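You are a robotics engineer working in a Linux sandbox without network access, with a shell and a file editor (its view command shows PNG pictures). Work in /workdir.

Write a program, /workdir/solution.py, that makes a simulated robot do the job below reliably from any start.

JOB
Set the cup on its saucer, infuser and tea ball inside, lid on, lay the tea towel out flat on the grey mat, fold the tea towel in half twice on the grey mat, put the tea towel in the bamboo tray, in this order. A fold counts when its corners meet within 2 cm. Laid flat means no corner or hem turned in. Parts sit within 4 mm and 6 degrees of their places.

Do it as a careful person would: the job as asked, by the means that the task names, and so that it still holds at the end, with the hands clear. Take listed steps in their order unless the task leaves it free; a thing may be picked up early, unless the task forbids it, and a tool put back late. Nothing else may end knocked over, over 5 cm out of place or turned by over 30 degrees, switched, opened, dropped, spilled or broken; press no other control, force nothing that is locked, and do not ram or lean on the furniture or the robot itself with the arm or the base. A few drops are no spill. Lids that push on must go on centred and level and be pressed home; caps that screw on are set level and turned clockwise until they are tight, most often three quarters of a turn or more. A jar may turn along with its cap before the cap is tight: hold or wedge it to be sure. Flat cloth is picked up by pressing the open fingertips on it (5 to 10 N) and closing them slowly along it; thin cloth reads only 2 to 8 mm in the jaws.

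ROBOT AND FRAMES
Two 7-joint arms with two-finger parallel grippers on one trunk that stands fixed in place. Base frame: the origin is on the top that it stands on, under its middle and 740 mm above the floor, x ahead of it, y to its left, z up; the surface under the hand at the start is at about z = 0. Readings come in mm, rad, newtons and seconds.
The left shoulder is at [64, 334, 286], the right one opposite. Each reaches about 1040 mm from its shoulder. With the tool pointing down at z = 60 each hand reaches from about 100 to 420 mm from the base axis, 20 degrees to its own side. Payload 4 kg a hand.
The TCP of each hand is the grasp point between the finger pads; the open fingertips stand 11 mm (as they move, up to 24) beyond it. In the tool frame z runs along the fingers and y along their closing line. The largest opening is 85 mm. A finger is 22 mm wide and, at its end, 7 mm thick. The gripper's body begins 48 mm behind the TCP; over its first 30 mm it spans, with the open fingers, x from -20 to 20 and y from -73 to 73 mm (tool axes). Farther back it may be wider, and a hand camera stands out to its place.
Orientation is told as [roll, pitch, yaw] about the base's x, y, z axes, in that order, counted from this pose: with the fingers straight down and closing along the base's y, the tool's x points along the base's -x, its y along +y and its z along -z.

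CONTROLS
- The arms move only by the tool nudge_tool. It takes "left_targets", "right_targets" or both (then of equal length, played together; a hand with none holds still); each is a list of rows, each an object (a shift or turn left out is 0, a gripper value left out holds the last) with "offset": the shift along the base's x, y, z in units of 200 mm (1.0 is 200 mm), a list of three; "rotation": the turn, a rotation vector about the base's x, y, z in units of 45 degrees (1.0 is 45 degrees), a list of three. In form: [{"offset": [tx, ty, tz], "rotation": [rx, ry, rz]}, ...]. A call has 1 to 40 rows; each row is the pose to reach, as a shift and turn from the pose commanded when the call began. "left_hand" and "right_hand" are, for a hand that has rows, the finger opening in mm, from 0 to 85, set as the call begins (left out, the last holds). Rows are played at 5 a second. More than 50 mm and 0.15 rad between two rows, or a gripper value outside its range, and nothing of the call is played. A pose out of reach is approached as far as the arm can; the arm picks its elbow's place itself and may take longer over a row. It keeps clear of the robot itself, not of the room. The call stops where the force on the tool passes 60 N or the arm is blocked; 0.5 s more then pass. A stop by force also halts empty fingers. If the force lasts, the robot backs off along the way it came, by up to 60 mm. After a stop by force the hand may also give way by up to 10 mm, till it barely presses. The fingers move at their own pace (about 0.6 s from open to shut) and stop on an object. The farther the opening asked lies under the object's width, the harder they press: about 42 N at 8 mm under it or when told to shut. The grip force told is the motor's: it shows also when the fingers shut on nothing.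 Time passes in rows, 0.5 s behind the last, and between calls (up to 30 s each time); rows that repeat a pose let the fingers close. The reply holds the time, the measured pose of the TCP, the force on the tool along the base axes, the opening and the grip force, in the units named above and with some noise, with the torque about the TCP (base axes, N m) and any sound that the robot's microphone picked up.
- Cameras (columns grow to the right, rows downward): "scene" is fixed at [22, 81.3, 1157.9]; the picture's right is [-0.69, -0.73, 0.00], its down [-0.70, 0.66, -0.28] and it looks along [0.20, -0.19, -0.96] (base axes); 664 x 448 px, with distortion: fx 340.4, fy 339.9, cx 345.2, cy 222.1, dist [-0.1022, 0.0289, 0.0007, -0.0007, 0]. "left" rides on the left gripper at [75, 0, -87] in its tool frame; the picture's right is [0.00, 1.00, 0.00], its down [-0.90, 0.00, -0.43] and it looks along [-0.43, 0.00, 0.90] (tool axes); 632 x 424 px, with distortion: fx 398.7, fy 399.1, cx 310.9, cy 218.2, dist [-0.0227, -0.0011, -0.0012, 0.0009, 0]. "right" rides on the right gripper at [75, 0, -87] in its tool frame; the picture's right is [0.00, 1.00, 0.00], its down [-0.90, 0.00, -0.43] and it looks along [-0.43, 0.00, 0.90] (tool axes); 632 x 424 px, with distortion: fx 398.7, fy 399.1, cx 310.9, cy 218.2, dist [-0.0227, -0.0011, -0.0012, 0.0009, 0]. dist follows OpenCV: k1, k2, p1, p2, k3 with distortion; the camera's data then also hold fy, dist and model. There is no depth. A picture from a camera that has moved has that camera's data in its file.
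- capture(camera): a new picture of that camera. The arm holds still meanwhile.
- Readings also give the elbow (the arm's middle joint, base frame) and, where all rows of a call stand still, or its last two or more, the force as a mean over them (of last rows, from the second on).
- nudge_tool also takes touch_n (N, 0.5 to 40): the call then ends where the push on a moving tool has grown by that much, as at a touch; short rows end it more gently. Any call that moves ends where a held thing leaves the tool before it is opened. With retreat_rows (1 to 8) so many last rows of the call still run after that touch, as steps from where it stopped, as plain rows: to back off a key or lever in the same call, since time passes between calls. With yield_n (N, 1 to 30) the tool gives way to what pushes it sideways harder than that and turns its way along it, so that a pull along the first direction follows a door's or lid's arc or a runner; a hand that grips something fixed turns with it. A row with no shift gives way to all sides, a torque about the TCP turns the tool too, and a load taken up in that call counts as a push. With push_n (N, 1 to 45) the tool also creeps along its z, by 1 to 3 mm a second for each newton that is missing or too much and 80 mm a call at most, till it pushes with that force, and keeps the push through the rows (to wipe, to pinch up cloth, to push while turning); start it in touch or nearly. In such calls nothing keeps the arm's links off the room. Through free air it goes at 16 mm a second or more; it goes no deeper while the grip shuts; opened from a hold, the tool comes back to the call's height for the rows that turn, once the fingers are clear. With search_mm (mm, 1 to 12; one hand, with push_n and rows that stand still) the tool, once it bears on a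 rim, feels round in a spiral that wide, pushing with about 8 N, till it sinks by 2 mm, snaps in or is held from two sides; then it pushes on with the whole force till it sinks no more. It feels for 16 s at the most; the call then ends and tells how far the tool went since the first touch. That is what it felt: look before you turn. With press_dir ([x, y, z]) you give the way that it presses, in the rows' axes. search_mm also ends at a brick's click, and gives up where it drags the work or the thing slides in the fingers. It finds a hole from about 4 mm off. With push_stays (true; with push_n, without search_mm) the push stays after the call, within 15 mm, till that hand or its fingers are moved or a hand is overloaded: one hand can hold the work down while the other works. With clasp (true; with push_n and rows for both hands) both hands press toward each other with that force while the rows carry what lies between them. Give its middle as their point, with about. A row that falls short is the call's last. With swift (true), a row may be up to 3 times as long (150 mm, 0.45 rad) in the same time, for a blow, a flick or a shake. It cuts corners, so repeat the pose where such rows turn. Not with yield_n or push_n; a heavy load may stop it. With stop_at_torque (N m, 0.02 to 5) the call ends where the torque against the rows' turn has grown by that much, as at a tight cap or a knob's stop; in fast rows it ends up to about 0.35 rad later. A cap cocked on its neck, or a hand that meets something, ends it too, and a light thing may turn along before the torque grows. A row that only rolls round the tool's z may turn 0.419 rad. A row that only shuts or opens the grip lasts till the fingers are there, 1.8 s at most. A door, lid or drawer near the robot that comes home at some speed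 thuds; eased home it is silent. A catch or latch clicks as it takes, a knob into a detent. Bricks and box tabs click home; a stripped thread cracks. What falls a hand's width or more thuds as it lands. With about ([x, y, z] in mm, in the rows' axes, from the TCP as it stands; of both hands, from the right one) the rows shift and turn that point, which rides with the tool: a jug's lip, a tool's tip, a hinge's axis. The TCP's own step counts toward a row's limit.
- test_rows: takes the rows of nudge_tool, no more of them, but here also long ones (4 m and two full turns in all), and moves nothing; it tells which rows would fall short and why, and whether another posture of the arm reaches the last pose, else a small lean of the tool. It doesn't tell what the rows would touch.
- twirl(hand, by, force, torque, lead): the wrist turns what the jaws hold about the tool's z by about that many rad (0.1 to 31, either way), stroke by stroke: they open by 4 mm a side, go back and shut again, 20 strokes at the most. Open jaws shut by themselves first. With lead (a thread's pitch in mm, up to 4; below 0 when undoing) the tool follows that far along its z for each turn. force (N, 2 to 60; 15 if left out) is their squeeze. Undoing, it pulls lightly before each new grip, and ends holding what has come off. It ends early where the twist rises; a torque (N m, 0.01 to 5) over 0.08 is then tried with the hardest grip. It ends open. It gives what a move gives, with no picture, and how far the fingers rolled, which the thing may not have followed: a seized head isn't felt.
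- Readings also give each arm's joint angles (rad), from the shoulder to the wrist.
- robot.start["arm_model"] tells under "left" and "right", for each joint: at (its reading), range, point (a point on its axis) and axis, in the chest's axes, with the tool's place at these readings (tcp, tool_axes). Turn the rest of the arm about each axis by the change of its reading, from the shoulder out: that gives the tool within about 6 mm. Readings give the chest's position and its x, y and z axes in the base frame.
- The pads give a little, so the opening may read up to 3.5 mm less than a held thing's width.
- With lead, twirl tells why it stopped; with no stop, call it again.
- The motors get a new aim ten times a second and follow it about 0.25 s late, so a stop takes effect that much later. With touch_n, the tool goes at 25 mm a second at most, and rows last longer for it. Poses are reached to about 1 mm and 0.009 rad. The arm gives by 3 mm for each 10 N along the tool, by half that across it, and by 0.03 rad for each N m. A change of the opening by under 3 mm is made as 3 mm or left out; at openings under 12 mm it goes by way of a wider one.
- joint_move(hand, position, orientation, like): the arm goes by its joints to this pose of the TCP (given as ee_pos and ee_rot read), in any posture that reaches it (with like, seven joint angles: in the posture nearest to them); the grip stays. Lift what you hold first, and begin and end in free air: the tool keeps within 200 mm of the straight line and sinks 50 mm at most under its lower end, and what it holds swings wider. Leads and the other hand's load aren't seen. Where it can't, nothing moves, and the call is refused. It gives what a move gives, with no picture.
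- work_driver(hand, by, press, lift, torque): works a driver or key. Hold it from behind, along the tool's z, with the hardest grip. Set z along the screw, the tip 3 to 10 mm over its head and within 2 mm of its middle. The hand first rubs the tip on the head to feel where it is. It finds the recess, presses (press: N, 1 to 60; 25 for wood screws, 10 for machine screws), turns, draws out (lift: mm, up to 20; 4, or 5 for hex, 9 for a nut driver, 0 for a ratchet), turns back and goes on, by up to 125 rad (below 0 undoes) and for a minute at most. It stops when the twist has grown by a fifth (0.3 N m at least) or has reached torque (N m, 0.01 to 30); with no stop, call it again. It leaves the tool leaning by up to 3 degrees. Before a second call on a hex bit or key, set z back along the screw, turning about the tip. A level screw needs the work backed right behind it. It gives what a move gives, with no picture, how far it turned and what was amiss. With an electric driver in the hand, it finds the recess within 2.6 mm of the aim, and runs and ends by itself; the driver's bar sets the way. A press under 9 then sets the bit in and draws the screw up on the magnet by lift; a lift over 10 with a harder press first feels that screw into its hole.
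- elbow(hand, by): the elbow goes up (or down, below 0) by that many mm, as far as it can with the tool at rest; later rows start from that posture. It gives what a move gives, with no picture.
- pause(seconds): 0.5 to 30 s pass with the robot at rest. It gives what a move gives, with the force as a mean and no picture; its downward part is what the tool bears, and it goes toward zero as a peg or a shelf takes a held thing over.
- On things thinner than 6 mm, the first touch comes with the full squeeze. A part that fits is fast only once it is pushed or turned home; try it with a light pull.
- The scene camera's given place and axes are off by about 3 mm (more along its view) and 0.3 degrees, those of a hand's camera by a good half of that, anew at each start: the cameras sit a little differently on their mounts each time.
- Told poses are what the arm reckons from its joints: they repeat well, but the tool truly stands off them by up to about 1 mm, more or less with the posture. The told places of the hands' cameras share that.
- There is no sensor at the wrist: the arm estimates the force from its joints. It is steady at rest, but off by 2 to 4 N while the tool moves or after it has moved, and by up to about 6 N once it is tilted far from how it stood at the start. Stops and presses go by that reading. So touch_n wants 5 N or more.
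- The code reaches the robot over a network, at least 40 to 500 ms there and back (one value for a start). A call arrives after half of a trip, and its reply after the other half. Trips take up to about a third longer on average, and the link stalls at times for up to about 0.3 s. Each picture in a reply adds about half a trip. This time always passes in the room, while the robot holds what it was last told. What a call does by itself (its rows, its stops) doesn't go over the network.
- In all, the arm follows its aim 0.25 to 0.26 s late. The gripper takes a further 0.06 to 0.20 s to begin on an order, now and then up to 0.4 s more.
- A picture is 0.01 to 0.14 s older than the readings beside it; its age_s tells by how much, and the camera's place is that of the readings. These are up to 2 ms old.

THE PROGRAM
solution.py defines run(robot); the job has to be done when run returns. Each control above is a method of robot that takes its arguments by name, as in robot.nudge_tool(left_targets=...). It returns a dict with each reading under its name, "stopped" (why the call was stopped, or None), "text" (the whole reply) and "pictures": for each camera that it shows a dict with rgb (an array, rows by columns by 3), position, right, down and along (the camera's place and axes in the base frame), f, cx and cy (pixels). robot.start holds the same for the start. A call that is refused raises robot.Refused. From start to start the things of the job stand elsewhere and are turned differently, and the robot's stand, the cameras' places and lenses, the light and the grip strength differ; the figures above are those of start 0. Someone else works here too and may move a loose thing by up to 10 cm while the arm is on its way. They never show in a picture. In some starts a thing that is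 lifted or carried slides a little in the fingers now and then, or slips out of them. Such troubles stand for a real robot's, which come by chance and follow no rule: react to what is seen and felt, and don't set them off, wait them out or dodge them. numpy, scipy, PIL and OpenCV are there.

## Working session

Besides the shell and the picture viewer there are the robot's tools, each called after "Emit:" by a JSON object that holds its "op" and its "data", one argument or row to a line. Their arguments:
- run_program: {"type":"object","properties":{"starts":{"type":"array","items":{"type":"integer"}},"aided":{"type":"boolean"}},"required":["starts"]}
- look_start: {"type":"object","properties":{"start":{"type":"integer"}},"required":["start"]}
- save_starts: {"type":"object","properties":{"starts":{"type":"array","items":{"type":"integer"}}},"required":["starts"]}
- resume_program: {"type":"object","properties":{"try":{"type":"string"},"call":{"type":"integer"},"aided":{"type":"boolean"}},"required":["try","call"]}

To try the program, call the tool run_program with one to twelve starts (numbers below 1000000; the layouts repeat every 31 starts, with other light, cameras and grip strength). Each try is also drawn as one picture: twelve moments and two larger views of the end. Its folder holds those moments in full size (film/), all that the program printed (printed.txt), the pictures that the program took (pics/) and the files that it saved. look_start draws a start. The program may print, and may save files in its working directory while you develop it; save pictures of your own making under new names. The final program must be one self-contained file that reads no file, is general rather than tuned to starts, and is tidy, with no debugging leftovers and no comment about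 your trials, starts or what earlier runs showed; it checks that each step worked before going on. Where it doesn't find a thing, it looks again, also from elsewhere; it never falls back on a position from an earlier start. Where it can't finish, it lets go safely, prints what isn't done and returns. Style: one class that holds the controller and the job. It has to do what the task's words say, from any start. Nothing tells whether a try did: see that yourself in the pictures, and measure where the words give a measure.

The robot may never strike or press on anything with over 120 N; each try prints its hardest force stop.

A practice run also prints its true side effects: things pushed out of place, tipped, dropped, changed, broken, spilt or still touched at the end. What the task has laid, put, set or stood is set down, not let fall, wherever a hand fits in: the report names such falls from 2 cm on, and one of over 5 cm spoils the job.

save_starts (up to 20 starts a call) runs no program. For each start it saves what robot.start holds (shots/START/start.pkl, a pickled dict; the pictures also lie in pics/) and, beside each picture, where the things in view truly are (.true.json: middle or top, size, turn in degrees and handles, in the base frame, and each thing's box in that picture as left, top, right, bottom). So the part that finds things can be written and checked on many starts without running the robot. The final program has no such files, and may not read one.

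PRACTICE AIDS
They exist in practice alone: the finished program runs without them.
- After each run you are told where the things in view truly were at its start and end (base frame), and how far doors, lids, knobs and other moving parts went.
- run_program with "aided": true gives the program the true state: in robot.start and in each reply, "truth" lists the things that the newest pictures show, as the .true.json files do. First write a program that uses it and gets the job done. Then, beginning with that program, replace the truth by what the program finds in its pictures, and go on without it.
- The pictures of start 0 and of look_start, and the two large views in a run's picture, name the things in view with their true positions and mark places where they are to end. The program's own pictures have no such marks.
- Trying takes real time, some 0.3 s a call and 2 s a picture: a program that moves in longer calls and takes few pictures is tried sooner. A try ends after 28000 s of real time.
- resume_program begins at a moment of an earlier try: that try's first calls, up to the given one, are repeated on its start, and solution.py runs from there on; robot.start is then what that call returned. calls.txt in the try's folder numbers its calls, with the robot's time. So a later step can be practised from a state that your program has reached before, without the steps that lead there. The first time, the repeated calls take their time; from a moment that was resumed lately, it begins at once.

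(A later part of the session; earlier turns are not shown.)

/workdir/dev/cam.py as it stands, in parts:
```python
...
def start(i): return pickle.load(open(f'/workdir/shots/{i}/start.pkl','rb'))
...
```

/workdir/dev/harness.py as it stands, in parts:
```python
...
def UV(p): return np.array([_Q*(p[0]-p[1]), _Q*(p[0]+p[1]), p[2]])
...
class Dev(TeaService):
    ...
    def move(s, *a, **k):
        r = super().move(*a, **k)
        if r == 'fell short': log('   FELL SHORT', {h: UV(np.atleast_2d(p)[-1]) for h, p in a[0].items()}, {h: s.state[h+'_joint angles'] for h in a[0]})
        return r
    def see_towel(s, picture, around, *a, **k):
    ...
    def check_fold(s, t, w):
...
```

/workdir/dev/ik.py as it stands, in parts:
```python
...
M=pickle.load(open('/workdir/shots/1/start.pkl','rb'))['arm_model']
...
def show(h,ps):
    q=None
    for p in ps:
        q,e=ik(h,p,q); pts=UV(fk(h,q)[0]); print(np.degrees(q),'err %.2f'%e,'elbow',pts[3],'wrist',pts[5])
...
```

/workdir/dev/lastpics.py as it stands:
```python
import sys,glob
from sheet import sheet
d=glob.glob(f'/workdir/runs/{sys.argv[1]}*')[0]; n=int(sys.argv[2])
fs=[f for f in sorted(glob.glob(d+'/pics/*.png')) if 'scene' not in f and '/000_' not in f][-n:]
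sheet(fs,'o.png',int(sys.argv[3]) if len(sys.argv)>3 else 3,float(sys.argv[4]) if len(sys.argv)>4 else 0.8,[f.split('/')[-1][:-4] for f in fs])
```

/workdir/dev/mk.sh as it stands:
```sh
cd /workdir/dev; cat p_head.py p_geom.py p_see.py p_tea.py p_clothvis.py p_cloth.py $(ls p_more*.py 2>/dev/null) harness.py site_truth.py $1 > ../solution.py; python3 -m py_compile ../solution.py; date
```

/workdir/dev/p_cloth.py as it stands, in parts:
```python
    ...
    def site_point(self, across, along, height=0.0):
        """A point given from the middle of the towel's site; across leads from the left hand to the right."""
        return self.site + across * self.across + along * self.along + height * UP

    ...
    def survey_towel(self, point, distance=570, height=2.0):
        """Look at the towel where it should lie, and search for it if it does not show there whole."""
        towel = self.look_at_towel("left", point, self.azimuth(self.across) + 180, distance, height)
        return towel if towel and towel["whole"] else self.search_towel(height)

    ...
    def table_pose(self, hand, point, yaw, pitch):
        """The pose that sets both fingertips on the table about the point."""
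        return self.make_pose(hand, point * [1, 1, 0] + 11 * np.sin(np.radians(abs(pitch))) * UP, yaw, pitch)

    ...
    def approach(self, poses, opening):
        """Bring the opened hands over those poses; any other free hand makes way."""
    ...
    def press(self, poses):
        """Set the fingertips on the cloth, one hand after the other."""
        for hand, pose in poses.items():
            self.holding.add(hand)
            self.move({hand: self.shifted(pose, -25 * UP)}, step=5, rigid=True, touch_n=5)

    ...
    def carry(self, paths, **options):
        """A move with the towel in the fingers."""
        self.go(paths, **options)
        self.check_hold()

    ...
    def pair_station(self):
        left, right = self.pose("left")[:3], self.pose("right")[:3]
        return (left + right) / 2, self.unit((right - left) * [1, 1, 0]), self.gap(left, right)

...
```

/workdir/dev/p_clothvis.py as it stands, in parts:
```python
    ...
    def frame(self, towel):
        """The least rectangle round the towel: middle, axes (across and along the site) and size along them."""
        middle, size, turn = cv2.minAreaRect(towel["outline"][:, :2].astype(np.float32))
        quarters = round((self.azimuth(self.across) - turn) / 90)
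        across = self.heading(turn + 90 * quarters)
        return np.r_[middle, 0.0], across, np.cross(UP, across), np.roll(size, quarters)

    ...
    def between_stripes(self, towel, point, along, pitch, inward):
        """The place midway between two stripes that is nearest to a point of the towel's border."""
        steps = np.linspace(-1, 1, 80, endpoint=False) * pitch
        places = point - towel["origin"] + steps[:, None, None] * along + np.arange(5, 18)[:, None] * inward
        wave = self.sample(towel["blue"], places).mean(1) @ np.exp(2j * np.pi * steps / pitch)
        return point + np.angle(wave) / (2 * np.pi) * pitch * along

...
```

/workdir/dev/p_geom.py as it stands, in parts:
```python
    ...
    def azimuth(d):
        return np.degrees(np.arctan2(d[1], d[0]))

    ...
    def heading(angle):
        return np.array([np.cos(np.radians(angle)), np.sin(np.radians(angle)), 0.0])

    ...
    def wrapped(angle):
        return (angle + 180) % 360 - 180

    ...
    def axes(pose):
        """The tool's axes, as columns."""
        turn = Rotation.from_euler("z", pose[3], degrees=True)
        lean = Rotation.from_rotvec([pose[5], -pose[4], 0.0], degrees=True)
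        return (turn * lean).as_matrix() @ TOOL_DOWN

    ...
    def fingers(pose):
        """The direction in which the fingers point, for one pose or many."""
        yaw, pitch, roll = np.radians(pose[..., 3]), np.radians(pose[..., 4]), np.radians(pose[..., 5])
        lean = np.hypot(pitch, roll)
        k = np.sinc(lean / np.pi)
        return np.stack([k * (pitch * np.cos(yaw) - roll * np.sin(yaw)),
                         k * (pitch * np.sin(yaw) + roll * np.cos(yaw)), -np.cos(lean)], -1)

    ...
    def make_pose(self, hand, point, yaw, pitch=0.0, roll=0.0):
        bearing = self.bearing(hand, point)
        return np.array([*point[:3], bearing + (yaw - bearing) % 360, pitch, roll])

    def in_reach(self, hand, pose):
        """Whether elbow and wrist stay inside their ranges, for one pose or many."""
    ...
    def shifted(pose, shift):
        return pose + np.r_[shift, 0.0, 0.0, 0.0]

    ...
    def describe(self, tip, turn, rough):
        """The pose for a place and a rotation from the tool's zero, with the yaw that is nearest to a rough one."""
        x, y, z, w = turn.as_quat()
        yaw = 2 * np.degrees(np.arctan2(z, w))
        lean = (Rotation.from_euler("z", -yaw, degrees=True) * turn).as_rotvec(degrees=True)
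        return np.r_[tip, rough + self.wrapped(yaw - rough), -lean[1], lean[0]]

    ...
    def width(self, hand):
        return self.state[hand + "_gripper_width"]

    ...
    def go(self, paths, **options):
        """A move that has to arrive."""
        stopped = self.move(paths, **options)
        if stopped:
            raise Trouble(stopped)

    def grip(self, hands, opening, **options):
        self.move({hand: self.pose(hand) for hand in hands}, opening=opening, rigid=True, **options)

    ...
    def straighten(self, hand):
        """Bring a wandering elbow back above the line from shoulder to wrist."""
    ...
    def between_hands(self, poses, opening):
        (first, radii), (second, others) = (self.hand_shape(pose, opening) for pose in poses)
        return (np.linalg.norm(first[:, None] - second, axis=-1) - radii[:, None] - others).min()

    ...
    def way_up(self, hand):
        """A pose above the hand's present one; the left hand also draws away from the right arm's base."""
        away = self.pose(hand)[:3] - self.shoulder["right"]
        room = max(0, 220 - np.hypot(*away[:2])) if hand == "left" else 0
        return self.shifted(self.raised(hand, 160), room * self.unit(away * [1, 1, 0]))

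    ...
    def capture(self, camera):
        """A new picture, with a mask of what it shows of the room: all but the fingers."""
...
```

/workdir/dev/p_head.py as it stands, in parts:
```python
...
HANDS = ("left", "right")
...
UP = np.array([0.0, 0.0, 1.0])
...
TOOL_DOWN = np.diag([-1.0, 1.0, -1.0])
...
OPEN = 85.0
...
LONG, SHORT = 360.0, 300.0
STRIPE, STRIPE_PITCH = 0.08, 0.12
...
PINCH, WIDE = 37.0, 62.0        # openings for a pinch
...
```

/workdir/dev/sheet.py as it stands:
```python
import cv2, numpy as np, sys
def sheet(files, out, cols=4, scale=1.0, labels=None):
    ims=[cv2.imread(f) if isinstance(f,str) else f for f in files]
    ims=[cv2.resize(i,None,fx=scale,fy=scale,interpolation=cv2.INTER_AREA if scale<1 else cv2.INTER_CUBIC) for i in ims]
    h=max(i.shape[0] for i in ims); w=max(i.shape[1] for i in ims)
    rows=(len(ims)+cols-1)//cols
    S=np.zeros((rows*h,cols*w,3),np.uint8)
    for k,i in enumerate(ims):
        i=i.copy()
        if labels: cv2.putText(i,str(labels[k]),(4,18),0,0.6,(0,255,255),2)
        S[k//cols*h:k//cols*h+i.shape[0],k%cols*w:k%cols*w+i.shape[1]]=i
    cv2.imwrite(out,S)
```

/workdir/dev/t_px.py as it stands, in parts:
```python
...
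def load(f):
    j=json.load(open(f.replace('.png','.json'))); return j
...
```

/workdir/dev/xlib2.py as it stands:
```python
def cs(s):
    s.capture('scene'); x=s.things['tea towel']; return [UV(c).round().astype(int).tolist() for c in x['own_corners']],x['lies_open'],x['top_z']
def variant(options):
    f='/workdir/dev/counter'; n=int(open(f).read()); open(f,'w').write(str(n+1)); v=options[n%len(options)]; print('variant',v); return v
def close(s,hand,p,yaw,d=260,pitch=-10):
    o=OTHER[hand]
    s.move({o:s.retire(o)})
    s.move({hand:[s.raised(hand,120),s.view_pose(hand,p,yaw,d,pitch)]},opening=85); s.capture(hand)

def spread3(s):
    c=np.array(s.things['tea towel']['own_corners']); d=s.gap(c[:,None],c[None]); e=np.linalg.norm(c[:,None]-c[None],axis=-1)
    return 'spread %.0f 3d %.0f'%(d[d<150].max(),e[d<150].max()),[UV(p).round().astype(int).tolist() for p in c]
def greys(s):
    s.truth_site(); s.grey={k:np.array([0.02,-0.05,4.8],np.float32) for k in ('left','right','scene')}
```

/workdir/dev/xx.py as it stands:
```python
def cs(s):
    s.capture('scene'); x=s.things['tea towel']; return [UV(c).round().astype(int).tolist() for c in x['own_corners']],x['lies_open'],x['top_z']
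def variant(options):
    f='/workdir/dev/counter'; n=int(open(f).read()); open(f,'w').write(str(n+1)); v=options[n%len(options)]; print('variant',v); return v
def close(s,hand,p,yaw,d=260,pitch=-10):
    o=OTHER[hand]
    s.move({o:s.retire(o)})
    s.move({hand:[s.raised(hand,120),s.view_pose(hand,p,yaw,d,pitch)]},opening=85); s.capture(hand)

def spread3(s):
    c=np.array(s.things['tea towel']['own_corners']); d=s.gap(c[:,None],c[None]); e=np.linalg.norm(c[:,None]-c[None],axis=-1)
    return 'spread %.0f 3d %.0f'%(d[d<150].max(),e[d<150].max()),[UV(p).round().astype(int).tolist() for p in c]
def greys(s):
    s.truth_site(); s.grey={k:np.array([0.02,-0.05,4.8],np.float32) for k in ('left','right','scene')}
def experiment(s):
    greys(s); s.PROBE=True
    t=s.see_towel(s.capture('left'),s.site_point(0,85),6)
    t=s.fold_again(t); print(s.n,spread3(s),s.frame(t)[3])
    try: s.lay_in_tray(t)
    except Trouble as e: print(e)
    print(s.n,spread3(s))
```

View /workdir/dev/o.png

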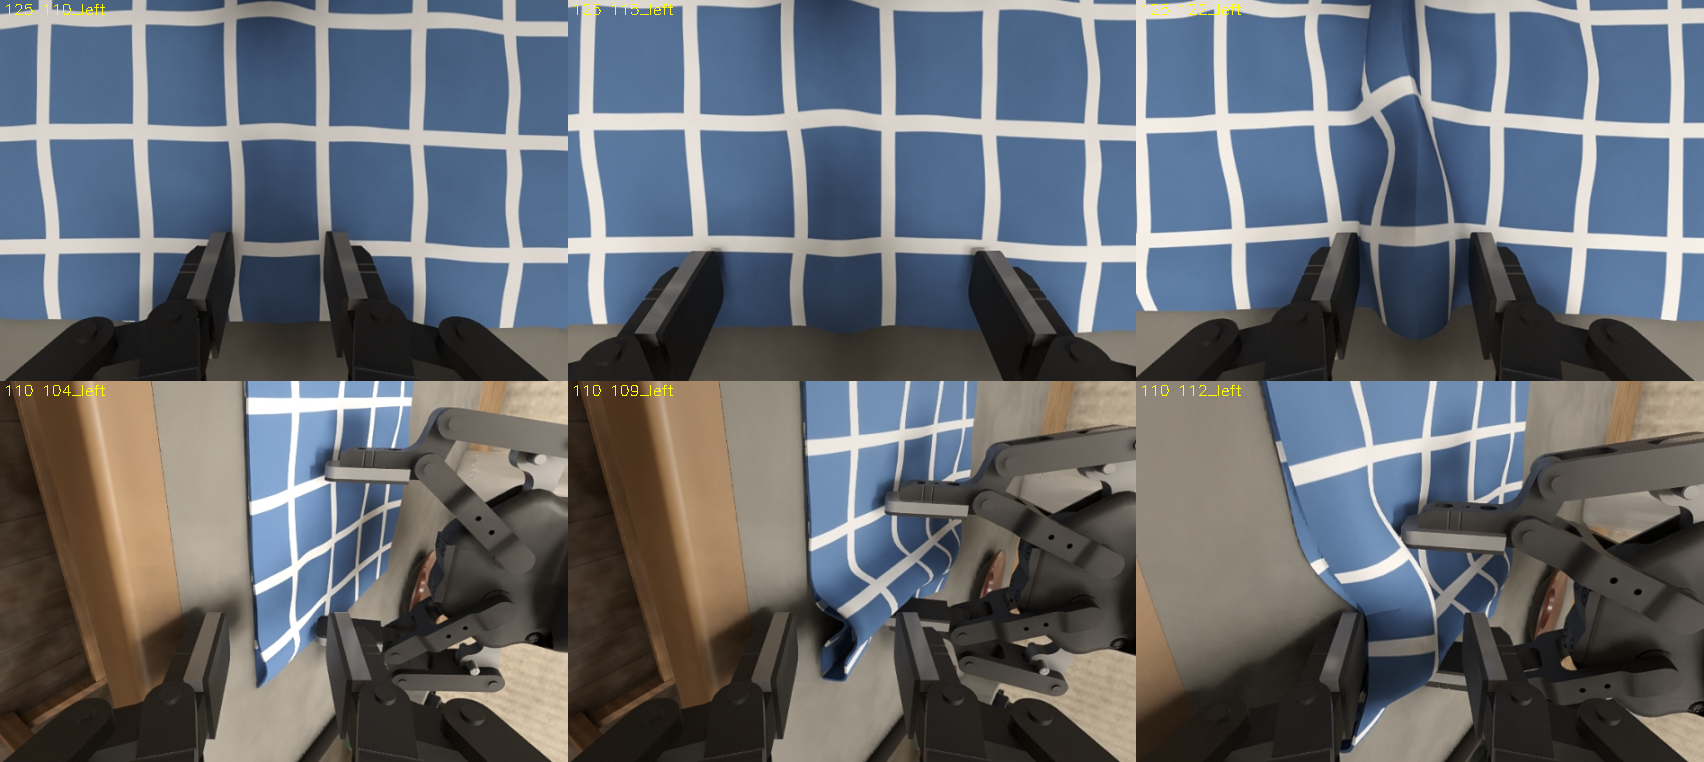

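```bash
cd /workdir/dev; mkdir -p old/126; cp p_*.py harness.py old/126/
cat > xj.py <<'EOF'
def aimed(s,key):
    swing, lean, turn = key[3], key[4], -90
    pose = s.make_pose("left", s.site, s.azimuth(-s.along))
    return np.r_[key[:3], pose[3] + swing + turn, lean * s.heading(-turn)[:2]]
def fold2(s,sheet,v):
    _, across, along, _ = s.frame(sheet)
    corners = s.corners(sheet)
    def P(k,cam='left'):
        s.capture(cam); c=np.array([UV(p) for p in s.things['tea towel']['own_corners']])
        print(k,s.n,[s.width(h) for h in HANDS],[UV(s.pose(h)).round().astype(int).tolist() for h in HANDS],c.round().astype(int).tolist(),s.things['tea towel']['top_z'])
    hem = s.between_stripes(sheet, corners[2:].mean(0), across, STRIPE_PITCH * SHORT, -along) + v['off']*across
    spine = s.between_stripes(sheet, corners[:2].mean(0), across, STRIPE_PITCH * SHORT, along) + v['roff']*across
    swing = s.wrapped(s.azimuth(across)-s.azimuth(s.across)); lean=v['lean']; L=np.radians(lean); W=v['W']
    def key(deep,z,o): return aimed(s,np.r_[hem-deep*along+z*UP+o/2*(np.sin(L)*UP-np.cos(L)*along),swing,lean])
    r = s.table_pose('right',hem-v['back']*along,s.azimuth(-along),-v['pitch'])
    print('room',s.between_hands((key(v['deep'],10,W),r),W),s.in_reach('left',key(-30,10,W)),s.in_reach('right',r))
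    up=aimed(s,np.r_[hem+50*along+160*UP,swing,0])
    s.go({'left':[s.way_up('left'),up]},opening=W); s.straighten('left'); s.holding.add('left')
    s.go({'left':[key(-50,50,W),key(-25,10,W)]},rigid=True)
    s.approach({'right':r},OPEN); s.press({'right':r})
    for o in (76,67,58,49,v['arch']): s.grip(['right'],o,push_n=5)
    P('arch'); s.capture('right')
    s.go({'left':key(v['deep'],10,W)},step=8,rigid=True)
    P('in')
    s.move({'left':key(v['deep']+3,v['zs'],0)},opening=0,hold=1,step=5,rigid=True)
    P('shut'); s.capture('right')
    s.holding.discard('right')
    s.go({'right':[s.shifted(s.pose('right'),-25*s.fingers(r))]},opening=v['arch']+8,step=15,rigid=True)
    pinch=s.table_pose('right',spine+12*along,s.azimuth(-along),-10)
    s.go({'right':[s.shifted(pinch,60*UP),s.shifted(pinch,12*UP)]},opening=PINCH)
    s.holding.add('right')
    s.move({'right': s.shifted(pinch, -10 * UP)}, step=5, rigid=True, touch_n=6); s.grip(['right'], 0, hold=1, push_n=8)
    P('pinched')
    middle, direction, _ = s.pair_station()
    turn = s.wrapped(s.azimuth(s.across) - s.azimuth(direction))
    poses = {hand: s.pose(hand) for hand in HANDS}
    for h in HANDS: poses[h][2]=0
    middle[2]=0
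    def course(*keys):
        paths = {hand: [] for hand in HANDS}
        for (place, share, tilt, dl, dr), hand in product(keys, HANDS):
            spin = Rotation.from_euler("z", share * turn, degrees=True)
            motion = Rotation.from_rotvec(tilt[hand=='right'] * s.across, degrees=True) * spin
            paths[hand].append(s.describe(place + spin.apply(poses[hand][:3] - middle)+(dl if hand=='left' else dr), motion * Rotation.from_matrix(s.axes(poses[hand]) @ TOOL_DOWN), poses[hand][3] + share * turn))
        return paths
    above, outside = middle + 150 * UP, s.site_point(v['u'], 265, 155)
    Z=0*UP; low=-10*UP
    s.carry(course(*[(above + share * (outside - above), share, (0,0), Z, low) for share in np.linspace(0, 1, 7)],(s.site_point(v['u'], 265, v['hang']), 1, (0,0), Z, low)), step=25, hold=2, rigid=True)
    P('hang')
    s.carry(course(*[(s.site_point(v['u'],a,z), 1, (0,t), Z, d) for a,z,t,d in ((160, 85, 10, low), (65, 26, 35, low+6*s.along), (35, 14, 40, -5*UP+10*s.along))]), step=20, rigid=True)
    P('laid')
    s.grip(HANDS,16); s.holding.clear()
    p=s.pose('left')
    s.move({'left':[s.shifted(p,-40*s.fingers(p)),s.shifted(p,-60*s.fingers(p)+30*UP)],'right':s.shifted(s.pose('right'),-60*s.fingers(s.pose('right')))},step=12,rigid=True)
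    P('off')
    p=s.pose('left'); s.move({'left':np.r_[p[:2],200,p[3],0,0]})
    return s.check_fold(s.survey_towel(s.site_point(v['u'], 90), 400, 10), (LONG / 2, SHORT / 2))
def experiment(s):
    greys(s); s.PROBE=True
    t=s.see_towel(s.capture('left'),s.site_point(0,85),6)
    v=variant([dict(off=14,roff=0,lean=60,W=45,back=24,pitch=40,arch=42,deep=18,zs=24,u=30,hang=112)])
    t=fold2(s,t,v); print(s.n,spread3(s),s.frame(t)[3])
EOF
cat xlib2.py xj.py > xx.py; bash mk.sh xx.py
```

```text
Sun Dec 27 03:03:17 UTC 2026
```

Emit:
{"op": "resume_program", "data": {
  "try": "061_start1",
  "call": 71,
  "aided": true
}}

```text
start 1: the program ran to its end; ended at 227 s after 27 calls; force stops 0; side effects: blue towel is still touched; picture: runs/127_start1/film.png
truly, at the start (base frame, mm): wooden saucer middle [117.0, -133.0, 8.0], turned -60.0 degrees; tall tea cup middle [160.0, 39.0, 39.0], turned 42.0 degrees; tea infuser middle [99.0, 108.0, 29.0], turned 42.0 degrees; tea ball middle [170.0, 171.0, 16.0], turned 42.0 degrees; tea cup lid middle [231.0, 103.0, 19.0], turned 42.0 degrees; tea towel middle [531.0, -667.0, 18.0], its own corners [[549.0, -780.0, 1.0], [497.0, -696.0, 3.0], [507.0, -511.0, 1.0], [498.0, -713.0, 6.0]], 20% lying open; grey mat top [300.0, -223.0, 0.0], turned 135.0 degrees; towel basket top [629.0, -344.0, 4.0], turned 134.0 degrees; bamboo tray middle [629.0, -344.0, 14.0], turned 134.0 degrees
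truly, at the end (base frame, mm): wooden saucer middle [117.0, -133.0, 8.0], turned -60.0 degrees; tall tea cup middle [160.0, 39.0, 39.0], turned 42.0 degrees; tea cup lid middle [231.0, 103.0, 19.0], turned 42.0 degrees; tea towel middle [512.0, -108.0, 12.0], its own corners [[444.0, 0.0, 8.0], [482.0, -27.0, 3.0], [591.0, -31.0, -24.0], [535.0, -102.0, 1.0]], 29% lying open; grey mat top [300.0, -223.0, 0.0], turned 135.0 degrees; towel basket top [629.0, -344.0, 4.0], turned 134.0 degrees; bamboo tray middle [629.0, -344.0, 14.0], turned 134.0 degrees; black tray middle [164.0, 103.0, 7.0], turned 132.0 degrees
variant {'off': 14, 'roff': 0, 'lean': 60, 'W': 45, 'back': 24, 'pitch': 40, 'arch': 42, 'deep': 18, 'zs': 24, 'u': 30, 'hang': 112}
room 12.250401834147958 True True
arch 13 [45.1, 41.9] [[407, 302, 29], [408, 267, 7]] [[275, 308, 2], [514, 308, 2], [519, 305, 1], [276, 306, 1]] 37.0
in 16 [45.1, 41.9] [[407, 259, 30], [408, 267, 7]] [[276, 309, 2], [506, 312, 2], [515, 310, 1], [277, 308, 1]] 35.0
shut 18 [1.9, 41.9] [[407, 267, 24], [408, 266, 7]] [[278, 310, 2], [499, 311, 3], [510, 313, 1], [279, 309, 1]] 33.0
pinched 24 [1.9, 4.0] [[408, 267, 24], [398, 126, 2]] [[267, 294, 2], [507, 302, 2], [518, 301, 1], [269, 293, 1]] 32.0
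hang 26 [1.9, 3.5] [[355, 394, 112], [497, 392, 98]] [[317, 374, -7], [354, 382, -4], [460, 405, -97], [439, 296, 1]] 121.0
EXC ^^^^^^^^^^^^^^^^^^^^^^^^^^^^^^^^^^^^^^^^^^^^^^^^^^^^^^^^^^^^^^^^^^^^^^^^^^^^^^^^^^^^^^^^^^^^^^^^^^^^^^
  File "solution.py", line 930, in carry
    self.go(paths, **options)
    ~~~~~~~^^^^^^^^^^^^^^^^^^
  File "solution.py", line 249, in go
    raise Trouble(stopped)
<run_path>.Trouble: fell short
```

```bash
cd /workdir/dev; tail -32 ../runs/127_start1/log.txt | cut -c1-220; python3 lastpics.py 127 7 3 0.9
```

```text
#14 cap right [[275, 308, 2], [514, 308, 2], [519, 305, 1], [276, 306, 1]] 0.47 37.0
#15 t=201.2  L[407.2 259.3  29.7] tw182 [ 0. 60.] w45.1 F[1 0 1]
#16 cap left [[276, 309, 2], [506, 312, 2], [515, 310, 1], [277, 308, 1]] 0.46 35.0
#17 t=203.4  L[407.2 267.1  23.5] tw181 [-0. 60.] w1.9 F[-1 -2  1]
#18 cap left [[278, 310, 2], [499, 311, 3], [510, 313, 1], [279, 309, 1]] 0.46 33.0
#19 cap right [[278, 310, 2], [499, 311, 3], [510, 313, 1], [279, 309, 1]] 0.46 33.0
#20 t=205.6  R[407.8 247.3  19.2] tw197 [-40.   0.] w49.9 F[ 2  1 -1] E[518.   5. 568.]
#21 t=208.0  R[397.  124.   13.5] tw201 [-10.  -0.] w36.8 F[0 1 0] E[397. -12. 647.]
#22 t=209.8  R[398.2 124.4   1.4] tw201 [-10.   0.] w36.8 F[-1  0  0] E[400.   4. 638.] stopped in row 5 (right hand): the force on the tool changed by as much as was asked; the 
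#23 t=215.8  R[397.9 126.    2.5] tw201 [-10.   1.] w4.0 F[ 0 -2  8] E[396.   4. 639.]
#24 cap left [[267, 294, 2], [507, 302, 2], [518, 301, 1], [269, 293, 1]] 0.45 32.0
#25 t=223.0  L[354.9 393.6 111.9] tw262 [ 0. 60.] w1.9 F[ 1 -2 -2] R[496.9 392.2  98.3] tw295 [-10.   0.] w3.5 F[1 0 0] E[490.  97. 506.]
#26 cap left [[317, 374, -7], [354, 382, -4], [460, 405, -97], [439, 296, 1]] 0.17 121.0
#27 t=226.7  L[356.6 219.1  43.4] tw280 [-0. 60.] w1.9 F[ 0 -2  0] R[497.4 214.3  26. ] tw306 [-7. 32.] w3.5 F[2 0 0] E[ 593. -142.  558.]
   FELL SHORT {'left': array([355.6, 163.4,  14. ]), 'right': array([497.2, 173.4,   9. ])} {'left': [1.81, 1.36, 1.019, 2.431, -3.056, 1.143, 0.379], 'right': [-0.609, 0.88, -0.764, 2.112, 0.302, 0.112, 2.302]}
Traceback (most recent call last):
  File "solution.py", line 1406, in run
    try: experiment(s)
         ~~~~~~~~~~^^^
  File "solution.py", line 1485, in experiment
    t=fold2(s,t,v); print(s.n,spread3(s),s.frame(t)[3])
  File "solution.py", line 1473, in fold2
    s.carry(course(*[(s.site_point(v['u'],a,z), 1, (0,t), Z, d) for a,z,t,d in ((160, 85, 10, low), (65, 26, 35, low+6*s.along), (35, 14, 40, -5*UP+10*s.along))]), step=20, rigid=True)
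    ~~~~~~~^^^^^^^^^^^^^^^^^^^^^^^^^^^^^^^^^^^^^^^^^^^^^^^^^^^^^^^^^^^^^^^^^^^^^^^^^^^^^^^^^^^^^^^^^^^^^^^^^^^^^^^^^^^^^^^^^^^^^^^^^^^^^^^^^^^^^^^^^^^^^^^^^^^^^^^^^^^^^^^^^^^^^^^^^^^^^
  File "solution.py", line 930, in carry
    self.go(paths, **options)
    ~~~~~~~^^^^^^^^^^^^^^^^^^
  File "solution.py", line 249, in go
    raise Trouble(stopped)
<run_path>.Trouble: fell short

real 166
```

View /workdir/dev/o.png

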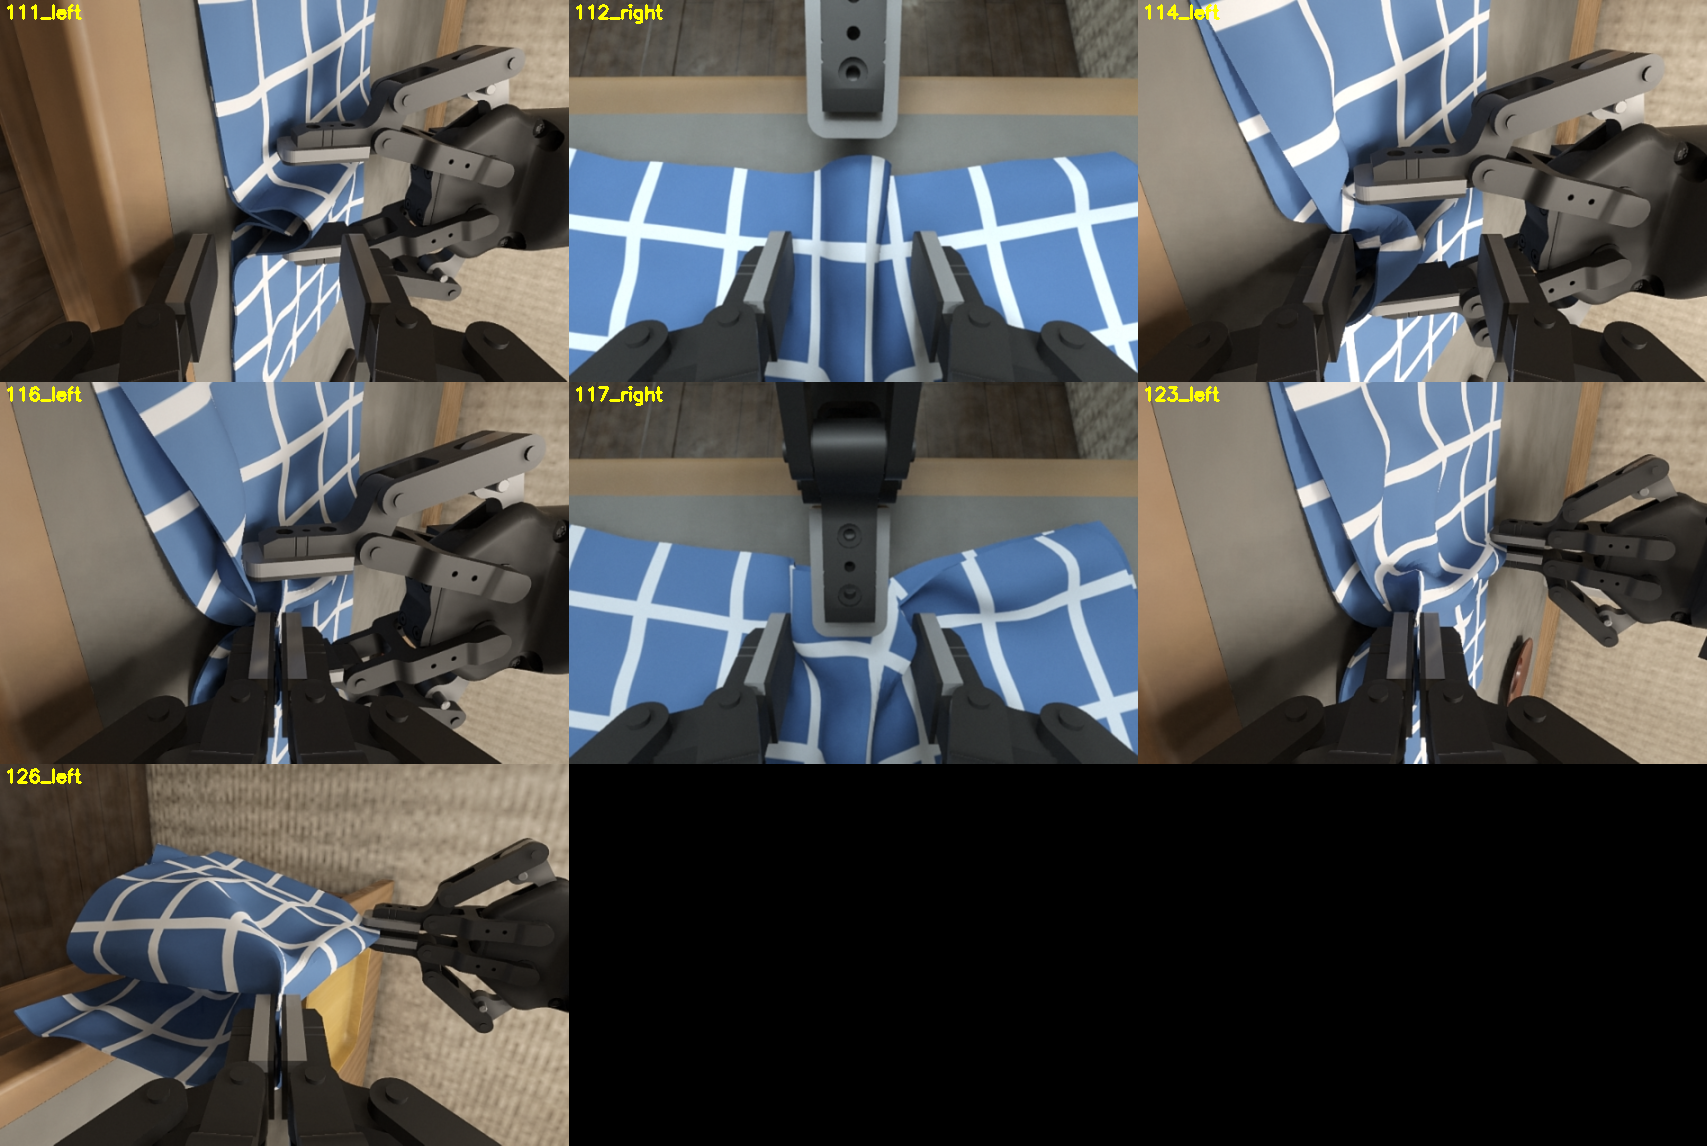

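```bash
cd /workdir/dev; ls ../runs/067_start1/pics ../runs/06[2-6]_start1/pics | grep png | tr '\n' ' '; python3 lastpics.py 067 6 3 0.9; cat ../runs/06[2-6]_start1/printed.txt | cut -c1-160
```

```text
097_left.png 099_left.png 110_left.png 111_scene.png 114_scene.png 115_left.png 117_scene.png 118_left.png 123_left.png 098_left.png 100_left.png 111_left.png 113_left.png 114_scene.png 116_scene.png 117_left.png 119_scene.png 120_left.png 122_scene.png 123_left.png 128_left.png 098_left.png 100_left.png 101_left.png 103_left.png 114_left.png 115_scene.png 117_scene.png 118_left.png 120_scene.png 121_left.png 123_scene.png 124_left.png 130_left.png 132_scene.png 134_right.png w 4.5 3.2
([[494, 269, 30], [516, 255, 28], [515, 251, 18], [506, 258, 18]], 0.09, 174.0)
([[402, 279, 5], [408, 276, 6], [417, 274, 3], [416, 268, 5]], 0.24, 39.0)
('spread 19 3d 19', [[407, 281, 3], [416, 277, 4], [423, 274, 3], [421, 269, 5]]) [155.  177.2] 18.0
([[294, 221, 2], [498, 222, 1], [501, 218, 1], [295, 221, 1]], 0.27, 129.0)
w 3.5 3.2 ([[305, 228, 2], [490, 224, 1], [493, 220, 1], [307, 228, 1]], 0.24, 129.0)
([[505, 246, 29], [573, 218, 31], [556, 218, 26], [538, 235, 20]], 0.08, 177.0)
([[402, 261, 9], [415, 233, 28], [410, 221, 14], [414, 231, 13]], 0.2, 46.0)
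('spread 37 3d 38', [[405, 261, 6], [417, 235, 24], [411, 224, 11], [415, 234, 10]]) [159.6 172.3] 41.0
```

View /workdir/dev/o.png

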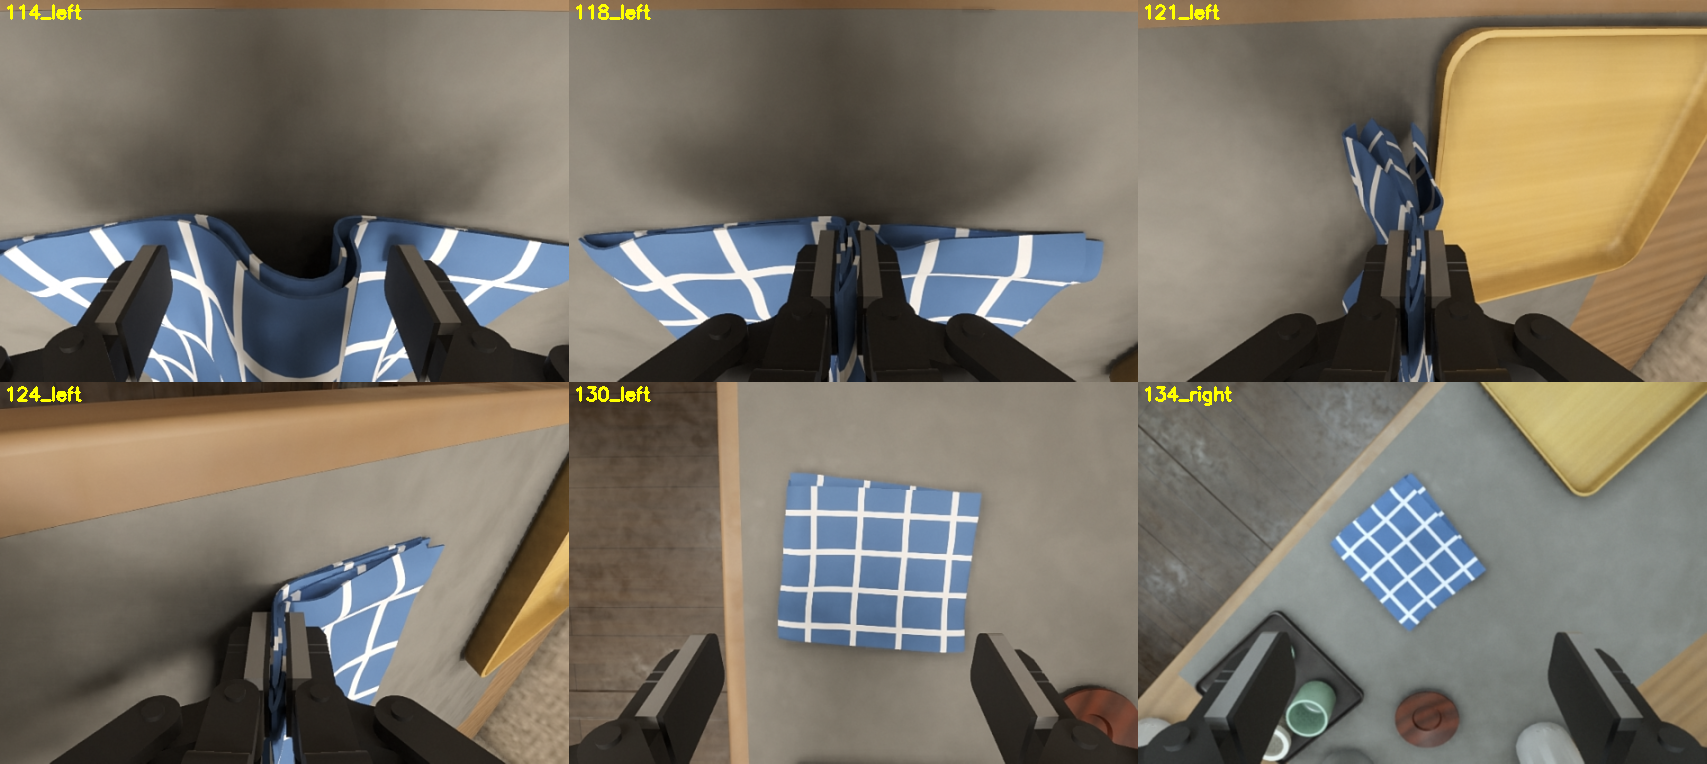

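```bash
cd /workdir/dev; cat ik.py; python3 -c "
import pickle
s=pickle.load(open('/workdir/shots/1/start.pkl','rb'))
for h in ('left','right'):
    m=s['arm_model'][h]
    print([j['range'] for j in (m['joints'] if 'joints' in m else m)])
"; sed -n 1,12p ../runs/127_start1/log.txt | cut -c1-200
```

```text
import pickle, numpy as np
from scipy.spatial.transform import Rotation as R
from scipy.optimize import least_squares
np.set_printoptions(suppress=True,precision=0,linewidth=200)
M=pickle.load(open('/workdir/shots/1/start.pkl','rb'))['arm_model']
Q=.5**.5
def UV(p): return np.stack([Q*(p[...,0]-p[...,1]),Q*(p[...,0]+p[...,1]),p[...,2]],-1)
def WW(u,v,z=0): return np.array([Q*(u+v),Q*(v-u),z])
def fk(h,q):
    m=M[h]; Rm=np.eye(3); t=np.zeros(3); pts=[]
    for p,ax,at,a in zip(m['point'],m['axis'],m['at'],q):
        p=Rm@np.array(p)+t; ax=Rm@np.array(ax); pts.append(p)
        r=R.from_rotvec(ax*(a-at)).as_matrix(); Rm=r@Rm; t=r@(t-p)+p
    pts.append(Rm@np.array(m['tcp'])+t)
    return np.array(pts)+[0,0,285.9], Rm@np.diag([-1.,1,-1])@np.eye(3) if h=='left' else Rm@np.array(m['tool_axes']).T
def axes(p): return (R.from_euler('z',p[3],degrees=True)*R.from_rotvec([p[5],-p[4],0],degrees=True)).as_matrix()@np.diag([-1.,1,-1])
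def P(u,v,z,az,lean,rel):
    "az: uv azimuth of the fingers; rel: yaw-az"
    return np.r_[WW(u,v,z),az-45+rel,lean*np.cos(np.radians(rel)),-lean*np.sin(np.radians(rel))]
def ik(h,p,q0=None):
    A=axes(p); tcp=p[:3]-24*A[:,2]; s=1 if h=='right' else -1
    if q0 is None:
        w=p[:3]-334*A[:,2]-[60,-330*s,286]; b=np.arctan2(w[1],w[0]); q0=np.array([s*b,.45,0,1.35,0,1.35,s*np.radians((p[3]-np.degrees(b))%360-180)])
    def f(q):
        pts,B=fk(h,q); return np.r_[(pts[-1]-tcp)/100,R.from_matrix(B@A.T).as_rotvec(),.003*q[2]]
    r=least_squares(f,q0); return r.x,np.abs(r.fun[:6]).max()
def show(h,ps):
    q=None
    for p in ps:
        q,e=ik(h,p,q); pts=UV(fk(h,q)[0]); print(np.degrees(q),'err %.2f'%e,'elbow',pts[3],'wrist',pts[5])
if __name__=='__main__':
    for name,ps in {
     'L>R cam opp':[P(240,360,0,-110,65,90),P(380,290,130,-90,55,180),P(520,285,10,-70,45,270)],
     'L>R cam under':[P(240,360,0,-110,65,-90),P(380,290,130,-90,55,0),P(520,285,10,-70,45,90)],
     'R>L cam opp':[P(520,360,0,-60,65,-90),P(380,290,130,-90,55,-180),P(240,285,10,-120,45,-270)],
     'R>L cam under':[P(520,360,0,-60,65,90),P(380,290,130,-90,55,0),P(240,285,10,-120,45,-90)]}.items():
        print(name); show('left',ps)
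    for name,ps in {
     'side cam opp':[P(430,365,0,180,60,90),P(430,230,130,180,55,180),P(430,90,10,180,45,270)],
     'side cam under':[P(430,365,0,180,60,-90),P(430,230,130,180,55,0),P(430,90,10,180,45,90)],
     'side from left':[P(450,365,0,0,60,-90),P(450,365,0,0,60,90)][:1],
     'side from left2':[P(450,365,0,0,60,90)]}.items():
        print(name); show('right',ps)
site [396.4 128.4   0. ]
#1 cap left [[249, 287, 2], [543, 286, 2], [547, 283, 1], [250, 286, 1]] 0.51 10.0
   seen 1 whole True area 0.485 [([544, 111], 0.51), ([548, 286], 0.8), ([248, 288], 0.76), ([249, 110], 0.43)]
#2 t=178.4  L[407.5 338.2 160.7] tw174 [-0.  0.] w45.1 F[1 0 1]
#3 t=181.3  L[407.2 302.3  29.5] tw177 [ 0. 60.] w45.1 F[1 0 0]
#4 t=185.2  R[408.5 265.1 157. ] tw196 [-40.   0.] w85.1 F[0 0 0] E[ 432. -127.  671.]
#5 t=186.3 joint_move R[408.5 265.1 157.1] tw196 [-40.   0.] w85.1 F[0 0 0] E[ 431. -126.  671.] [-0.349, 0.422, -0.803, 2.318, -0.002, -0.12, 0.483]
#6 t=187.7  R[407.2 264.2  18.4] tw196 [-40.   0.] w85.1 F[ 2  0 -1] E[515.  11. 567.]
#7 t=189.9  R[407.9 264.9  -1.2] tw196 [-40.   0.] w85.1 F[1 1 1] E[524.  28. 546.] stopped in row 6 (right hand): the force on the tool changed by as much as was asked; the 
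#8 t=192.0  R[408.8 267.4   0.6] tw196 [-40.  -0.] w77.6 F[1 1 8] E[525.  25. 547.]
#9 t=193.5  R[407.9 267.3   2.9] tw196 [-40.  -0.] w68.8 F[1 2 9] E[523.  25. 549.]
#10 t=195.2  R[407.9 267.7   4.8] tw196 [-41.  -0.] w59.2 F[ 1  2 11] E[524.  23. 550.]Traceback (most recent call last):
  File "<string>", line 6, in <module>
    print([j['range'] for j in (m['joints'] if 'joints' in m else m)])
           ~^^^^^^^^^
TypeError: string indices must be integers, not 'str'
```

```bash
cd /workdir/dev; cat > t.py <<'EOF'
from ik import *
for h in M:
    print(h,np.degrees(M[h]['range']).round().tolist())
for lean in (70,60,50,40):
  for rel in (-90,90):
    print('lean',lean,'rel',rel)
    show('left',[P(410,345,5,-90,lean,rel),P(400,330,150,-45,lean,rel),P(356,394,112,0,lean,rel),P(356,290,85,0,lean,rel),P(356,165,14,0,lean,rel),P(356,165,14,-20,lean,rel),P(560,200,14,0,lean,rel),P(660,200,14,0,lean,rel)])
EOF
python3 t.py
```

```text
left [[-175.0, 175.0], [-126.0, 126.0], [-175.0, 175.0], [2.0, 145.0], [-175.0, 175.0], [-117.0, 117.0], [-175.0, 175.0]]
right [[-175.0, 175.0], [-126.0, 126.0], [-175.0, 175.0], [2.0, 145.0], [-175.0, 175.0], [-117.0, 117.0], [-175.0, 175.0]]
lean 70 rel -90
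[ 12.  98.  -0.  11. -58. 111.  32.] err 0.00 elbow [157. 504. 224.] wrist [410. 658. 119.]
[  8.  51.  -0. 104. -89.  69.  63.] err 0.00 elbow [ 69. 477. 549.] wrist [178. 552. 264.]
[  18.   55.    0.  140. -155.   83.   97.] err 0.00 elbow [112. 436. 530.] wrist [ 43. 394. 226.]
[  41.   62.   -0.  144. -176.   96.   92.] err 0.00 elbow [181. 305. 481.] wrist [ 43. 290. 199.]
[  70.   73.    0.  134. -204.   95.   79.] err 0.00 elbow [176. 109. 407.] wrist [ 43. 165. 128.]
[  46.   74.   -0.  135. -162.   97.   99.] err 0.00 elbow [213. 277. 403.] wrist [ 61. 272. 128.]
[  55.   69.    0.  102. -190.   61.   92.] err 0.00 elbow [197. 215. 438.] wrist [247. 200. 128.]
[  53.   73.    0.   80. -191.   44.   95.] err 0.00 elbow [208. 226. 409.] wrist [347. 200. 128.]
lean 70 rel 90
[  12.   98.   -0.   11.  -58.  111. -148.] err 0.00 elbow [157. 504. 225.] wrist [410. 658. 119.]
[   8.   51.    0.  104.  -89.   69. -117.] err 0.00 elbow [ 68. 477. 549.] wrist [178. 552. 264.]
[  18.   55.   -0.  140. -155.   83.  -83.] err 0.00 elbow [112. 436. 530.] wrist [ 43. 394. 226.]
[  41.   62.    0.  144. -177.   96.  -88.] err 0.00 elbow [181. 305. 481.] wrist [ 43. 290. 199.]
[  70.   73.    0.  134. -204.   95. -101.] err 0.00 elbow [176. 109. 407.] wrist [ 43. 165. 128.]
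[  46.   74.    0.  135. -162.   97.  -81.] err 0.00 elbow [213. 277. 403.] wrist [ 61. 272. 128.]
[  55.   69.    0.  102. -191.   61.  -88.] err 0.00 elbow [197. 215. 438.] wrist [247. 200. 128.]
[  53.   73.   -0.   80. -191.   44.  -85.] err 0.00 elbow [208. 225. 409.] wrist [347. 200. 128.]
lean 60 rel -90
[ 14.  86.   0.  31. -49. 100.  39.] err 0.00 elbow [167. 496. 315.] wrist [410. 634. 172.]
[ 11.  45.   0. 103. -82.  59.  53.] err 0.00 elbow [ 53. 446. 583.] wrist [196. 534. 317.]
[  20.   43.   -0.  138. -155.   61.   90.] err 0.00 elbow [ 68. 401. 593.] wrist [ 67. 394. 279.]
[  42.   49.   -0.  142. -177.   71.   91.] err 0.00 elbow [127. 300. 560.] wrist [ 67. 290. 252.]
[  68.   62.    0.  135. -200.   76.   83.] err 0.00 elbow [154. 135. 481.] wrist [ 67. 165. 181.]
[  47.   63.   -0.  136. -164.   77.   96.] err 0.00 elbow [183. 266. 479.] wrist [ 85. 264. 181.]
[  54.   62.   -0.  100. -192.   43.   94.] err 0.00 elbow [178. 221. 480.] wrist [271. 200. 181.]
[  53.   68.    0.   78. -195.   26.  100.] err 0.00 elbow [197. 229. 441.] wrist [371. 200. 181.]
lean 60 rel 90
[  14.   86.   -0.   31.  -49.  100. -141.] err 0.00 elbow [167. 496. 315.] wrist [410. 634. 172.]
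[  11.   45.    0.  103.  -82.   59. -127.] err 0.00 elbow [ 53. 446. 583.] wrist [196. 534. 317.]
[  20.   43.    0.  138. -155.   61.  -90.] err 0.00 elbow [ 68. 401. 593.] wrist [ 67. 394. 279.]
[  42.   49.   -0.  142. -177.   71.  -89.] err 0.00 elbow [127. 300. 560.] wrist [ 67. 290. 252.]
[  68.   62.    0.  135. -201.   76.  -97.] err 0.00 elbow [154. 135. 481.] wrist [ 67. 165. 181.]
[  47.   63.   -0.  136. -164.   77.  -84.] err 0.00 elbow [183. 266. 479.] wrist [ 85. 264. 181.]
[  54.   62.    0.  100. -192.   43.  -86.] err 0.00 elbow [178. 221. 480.] wrist [271. 200. 181.]
[  53.   68.   -0.   78. -195.   26.  -80.] err 0.00 elbow [197. 229. 441.] wrist [371. 200. 181.]
lean 50 rel -90
[ 17.  78.   0.  42. -42.  90.  40.] err 0.00 elbow [168. 476. 377.] wrist [410. 601. 219.]
[ 15.  40.   0. 100. -71.  52.  38.] err 0.00 elbow [ 43. 416. 607.] wrist [219. 511. 364.]
[  23.   35.   -0.  132. -152.   38.   81.] err 0.00 elbow [ 29. 371. 632.] wrist [100. 394. 326.]
[  42.   39.    0.  136. -177.   45.   90.] err 0.00 elbow [ 74. 295. 613.] wrist [101. 290. 299.]
[  66.   53.   -0.  131. -200.   54.   88.] err 0.00 elbow [123. 163. 542.] wrist [101. 165. 228.]
[  49.   53.   -0.  132. -165.   55.   92.] err 0.00 elbow [143. 257. 542.] wrist [116. 252. 228.]
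[  54.   58.    0.   95. -197.   23.  100.] err 0.00 elbow [163. 228. 508.] wrist [305. 200. 228.]
[  52.   66.   -0.   71. -221.    8.  126.] err 0.00 elbow [191. 233. 457.] wrist [405. 200. 228.]
lean 50 rel 90
[  17.   78.    0.   43.  -42.   90. -140.] err 0.00 elbow [168. 476. 377.] wrist [410. 601. 219.]
[  15.   40.    0.  100.  -71.   51. -142.] err 0.00 elbow [ 42. 416. 607.] wrist [219. 511. 364.]
[  23.   35.   -0.  132. -152.   38.  -98.] err 0.00 elbow [ 29. 371. 632.] wrist [100. 394. 326.]
[  42.   39.    0.  136. -177.   45.  -90.] err 0.00 elbow [ 74. 295. 613.] wrist [100. 290. 299.]
[  66.   53.    0.  131. -200.   54.  -92.] err 0.00 elbow [123. 163. 542.] wrist [100. 165. 228.]
[  49.   53.    0.  132. -165.   55.  -88.] err 0.00 elbow [143. 256. 542.] wrist [116. 252. 228.]
[  54.   58.    0.   95. -197.   23.  -80.] err 0.00 elbow [163. 228. 508.] wrist [305. 200. 228.]
[  52.   66.   -0.   71. -221.    8.  -54.] err 0.00 elbow [191. 233. 457.] wrist [405. 200. 228.]
lean 40 rel -90
[ 20.  71.   0.  51. -36.  80.  39.] err 0.00 elbow [165. 451. 425.] wrist [410. 559. 260.]
[ 20.  37.  -0.  96. -56.  47.  20.] err 0.00 elbow [ 38. 390. 620.] wrist [248. 482. 405.]
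[  25.   30.    0.  123. -133.   17.   59.] err 0.00 elbow [  8. 353. 649.] wrist [142. 394. 367.]
[  42.   33.   -0.  128. -175.   21.   88.] err 0.00 elbow [ 39. 292. 638.] wrist [142. 290. 340.]
[  63.   46.    0.  125. -203.   31.   95.] err 0.00 elbow [ 97. 186. 580.] wrist [142. 165. 269.]
[  51.   46.    0.  126. -163.   32.   86.] err 0.00 elbow [109. 249. 580.] wrist [154. 238. 269.]
[  53.   56.   -0.   86. -426.   -6.  330.] err 0.00 elbow [157. 233. 519.] wrist [346. 200. 269.]
[  52.   67.   -0.   59. -523.  -15.  429.] err 0.00 elbow [193. 236. 453.] wrist [446. 200. 269.]
lean 40 rel 90
[  20.   71.   -0.   51.  -36.   80. -141.] err 0.00 elbow [165. 451. 426.] wrist [410. 560. 260.]
[  20.   37.   -0.   96.  -56.   47. -160.] err 0.00 elbow [ 38. 390. 620.] wrist [248. 482. 405.]
[  25.   30.    0.  123. -133.   17. -120.] err 0.00 elbow [  8. 353. 649.] wrist [142. 394. 367.]
[  42.   33.    0.  128. -175.   21.  -92.] err 0.00 elbow [ 39. 291. 638.] wrist [142. 290. 340.]
[  63.   46.   -0.  125. -203.   31.  -85.] err 0.00 elbow [ 97. 186. 580.] wrist [142. 165. 269.]
[  51.   46.   -0.  126. -163.   32.  -94.] err 0.00 elbow [109. 249. 580.] wrist [154. 238. 269.]
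[  53.   56.    0.   86. -426.   -6.  150.] err 0.00 elbow [157. 233. 519.] wrist [346. 200. 269.]
[  52.   67.    0.   59. -883.  -15.  608.] err 0.00 elbow [193. 236. 453.] wrist [446. 200. 269.]
```

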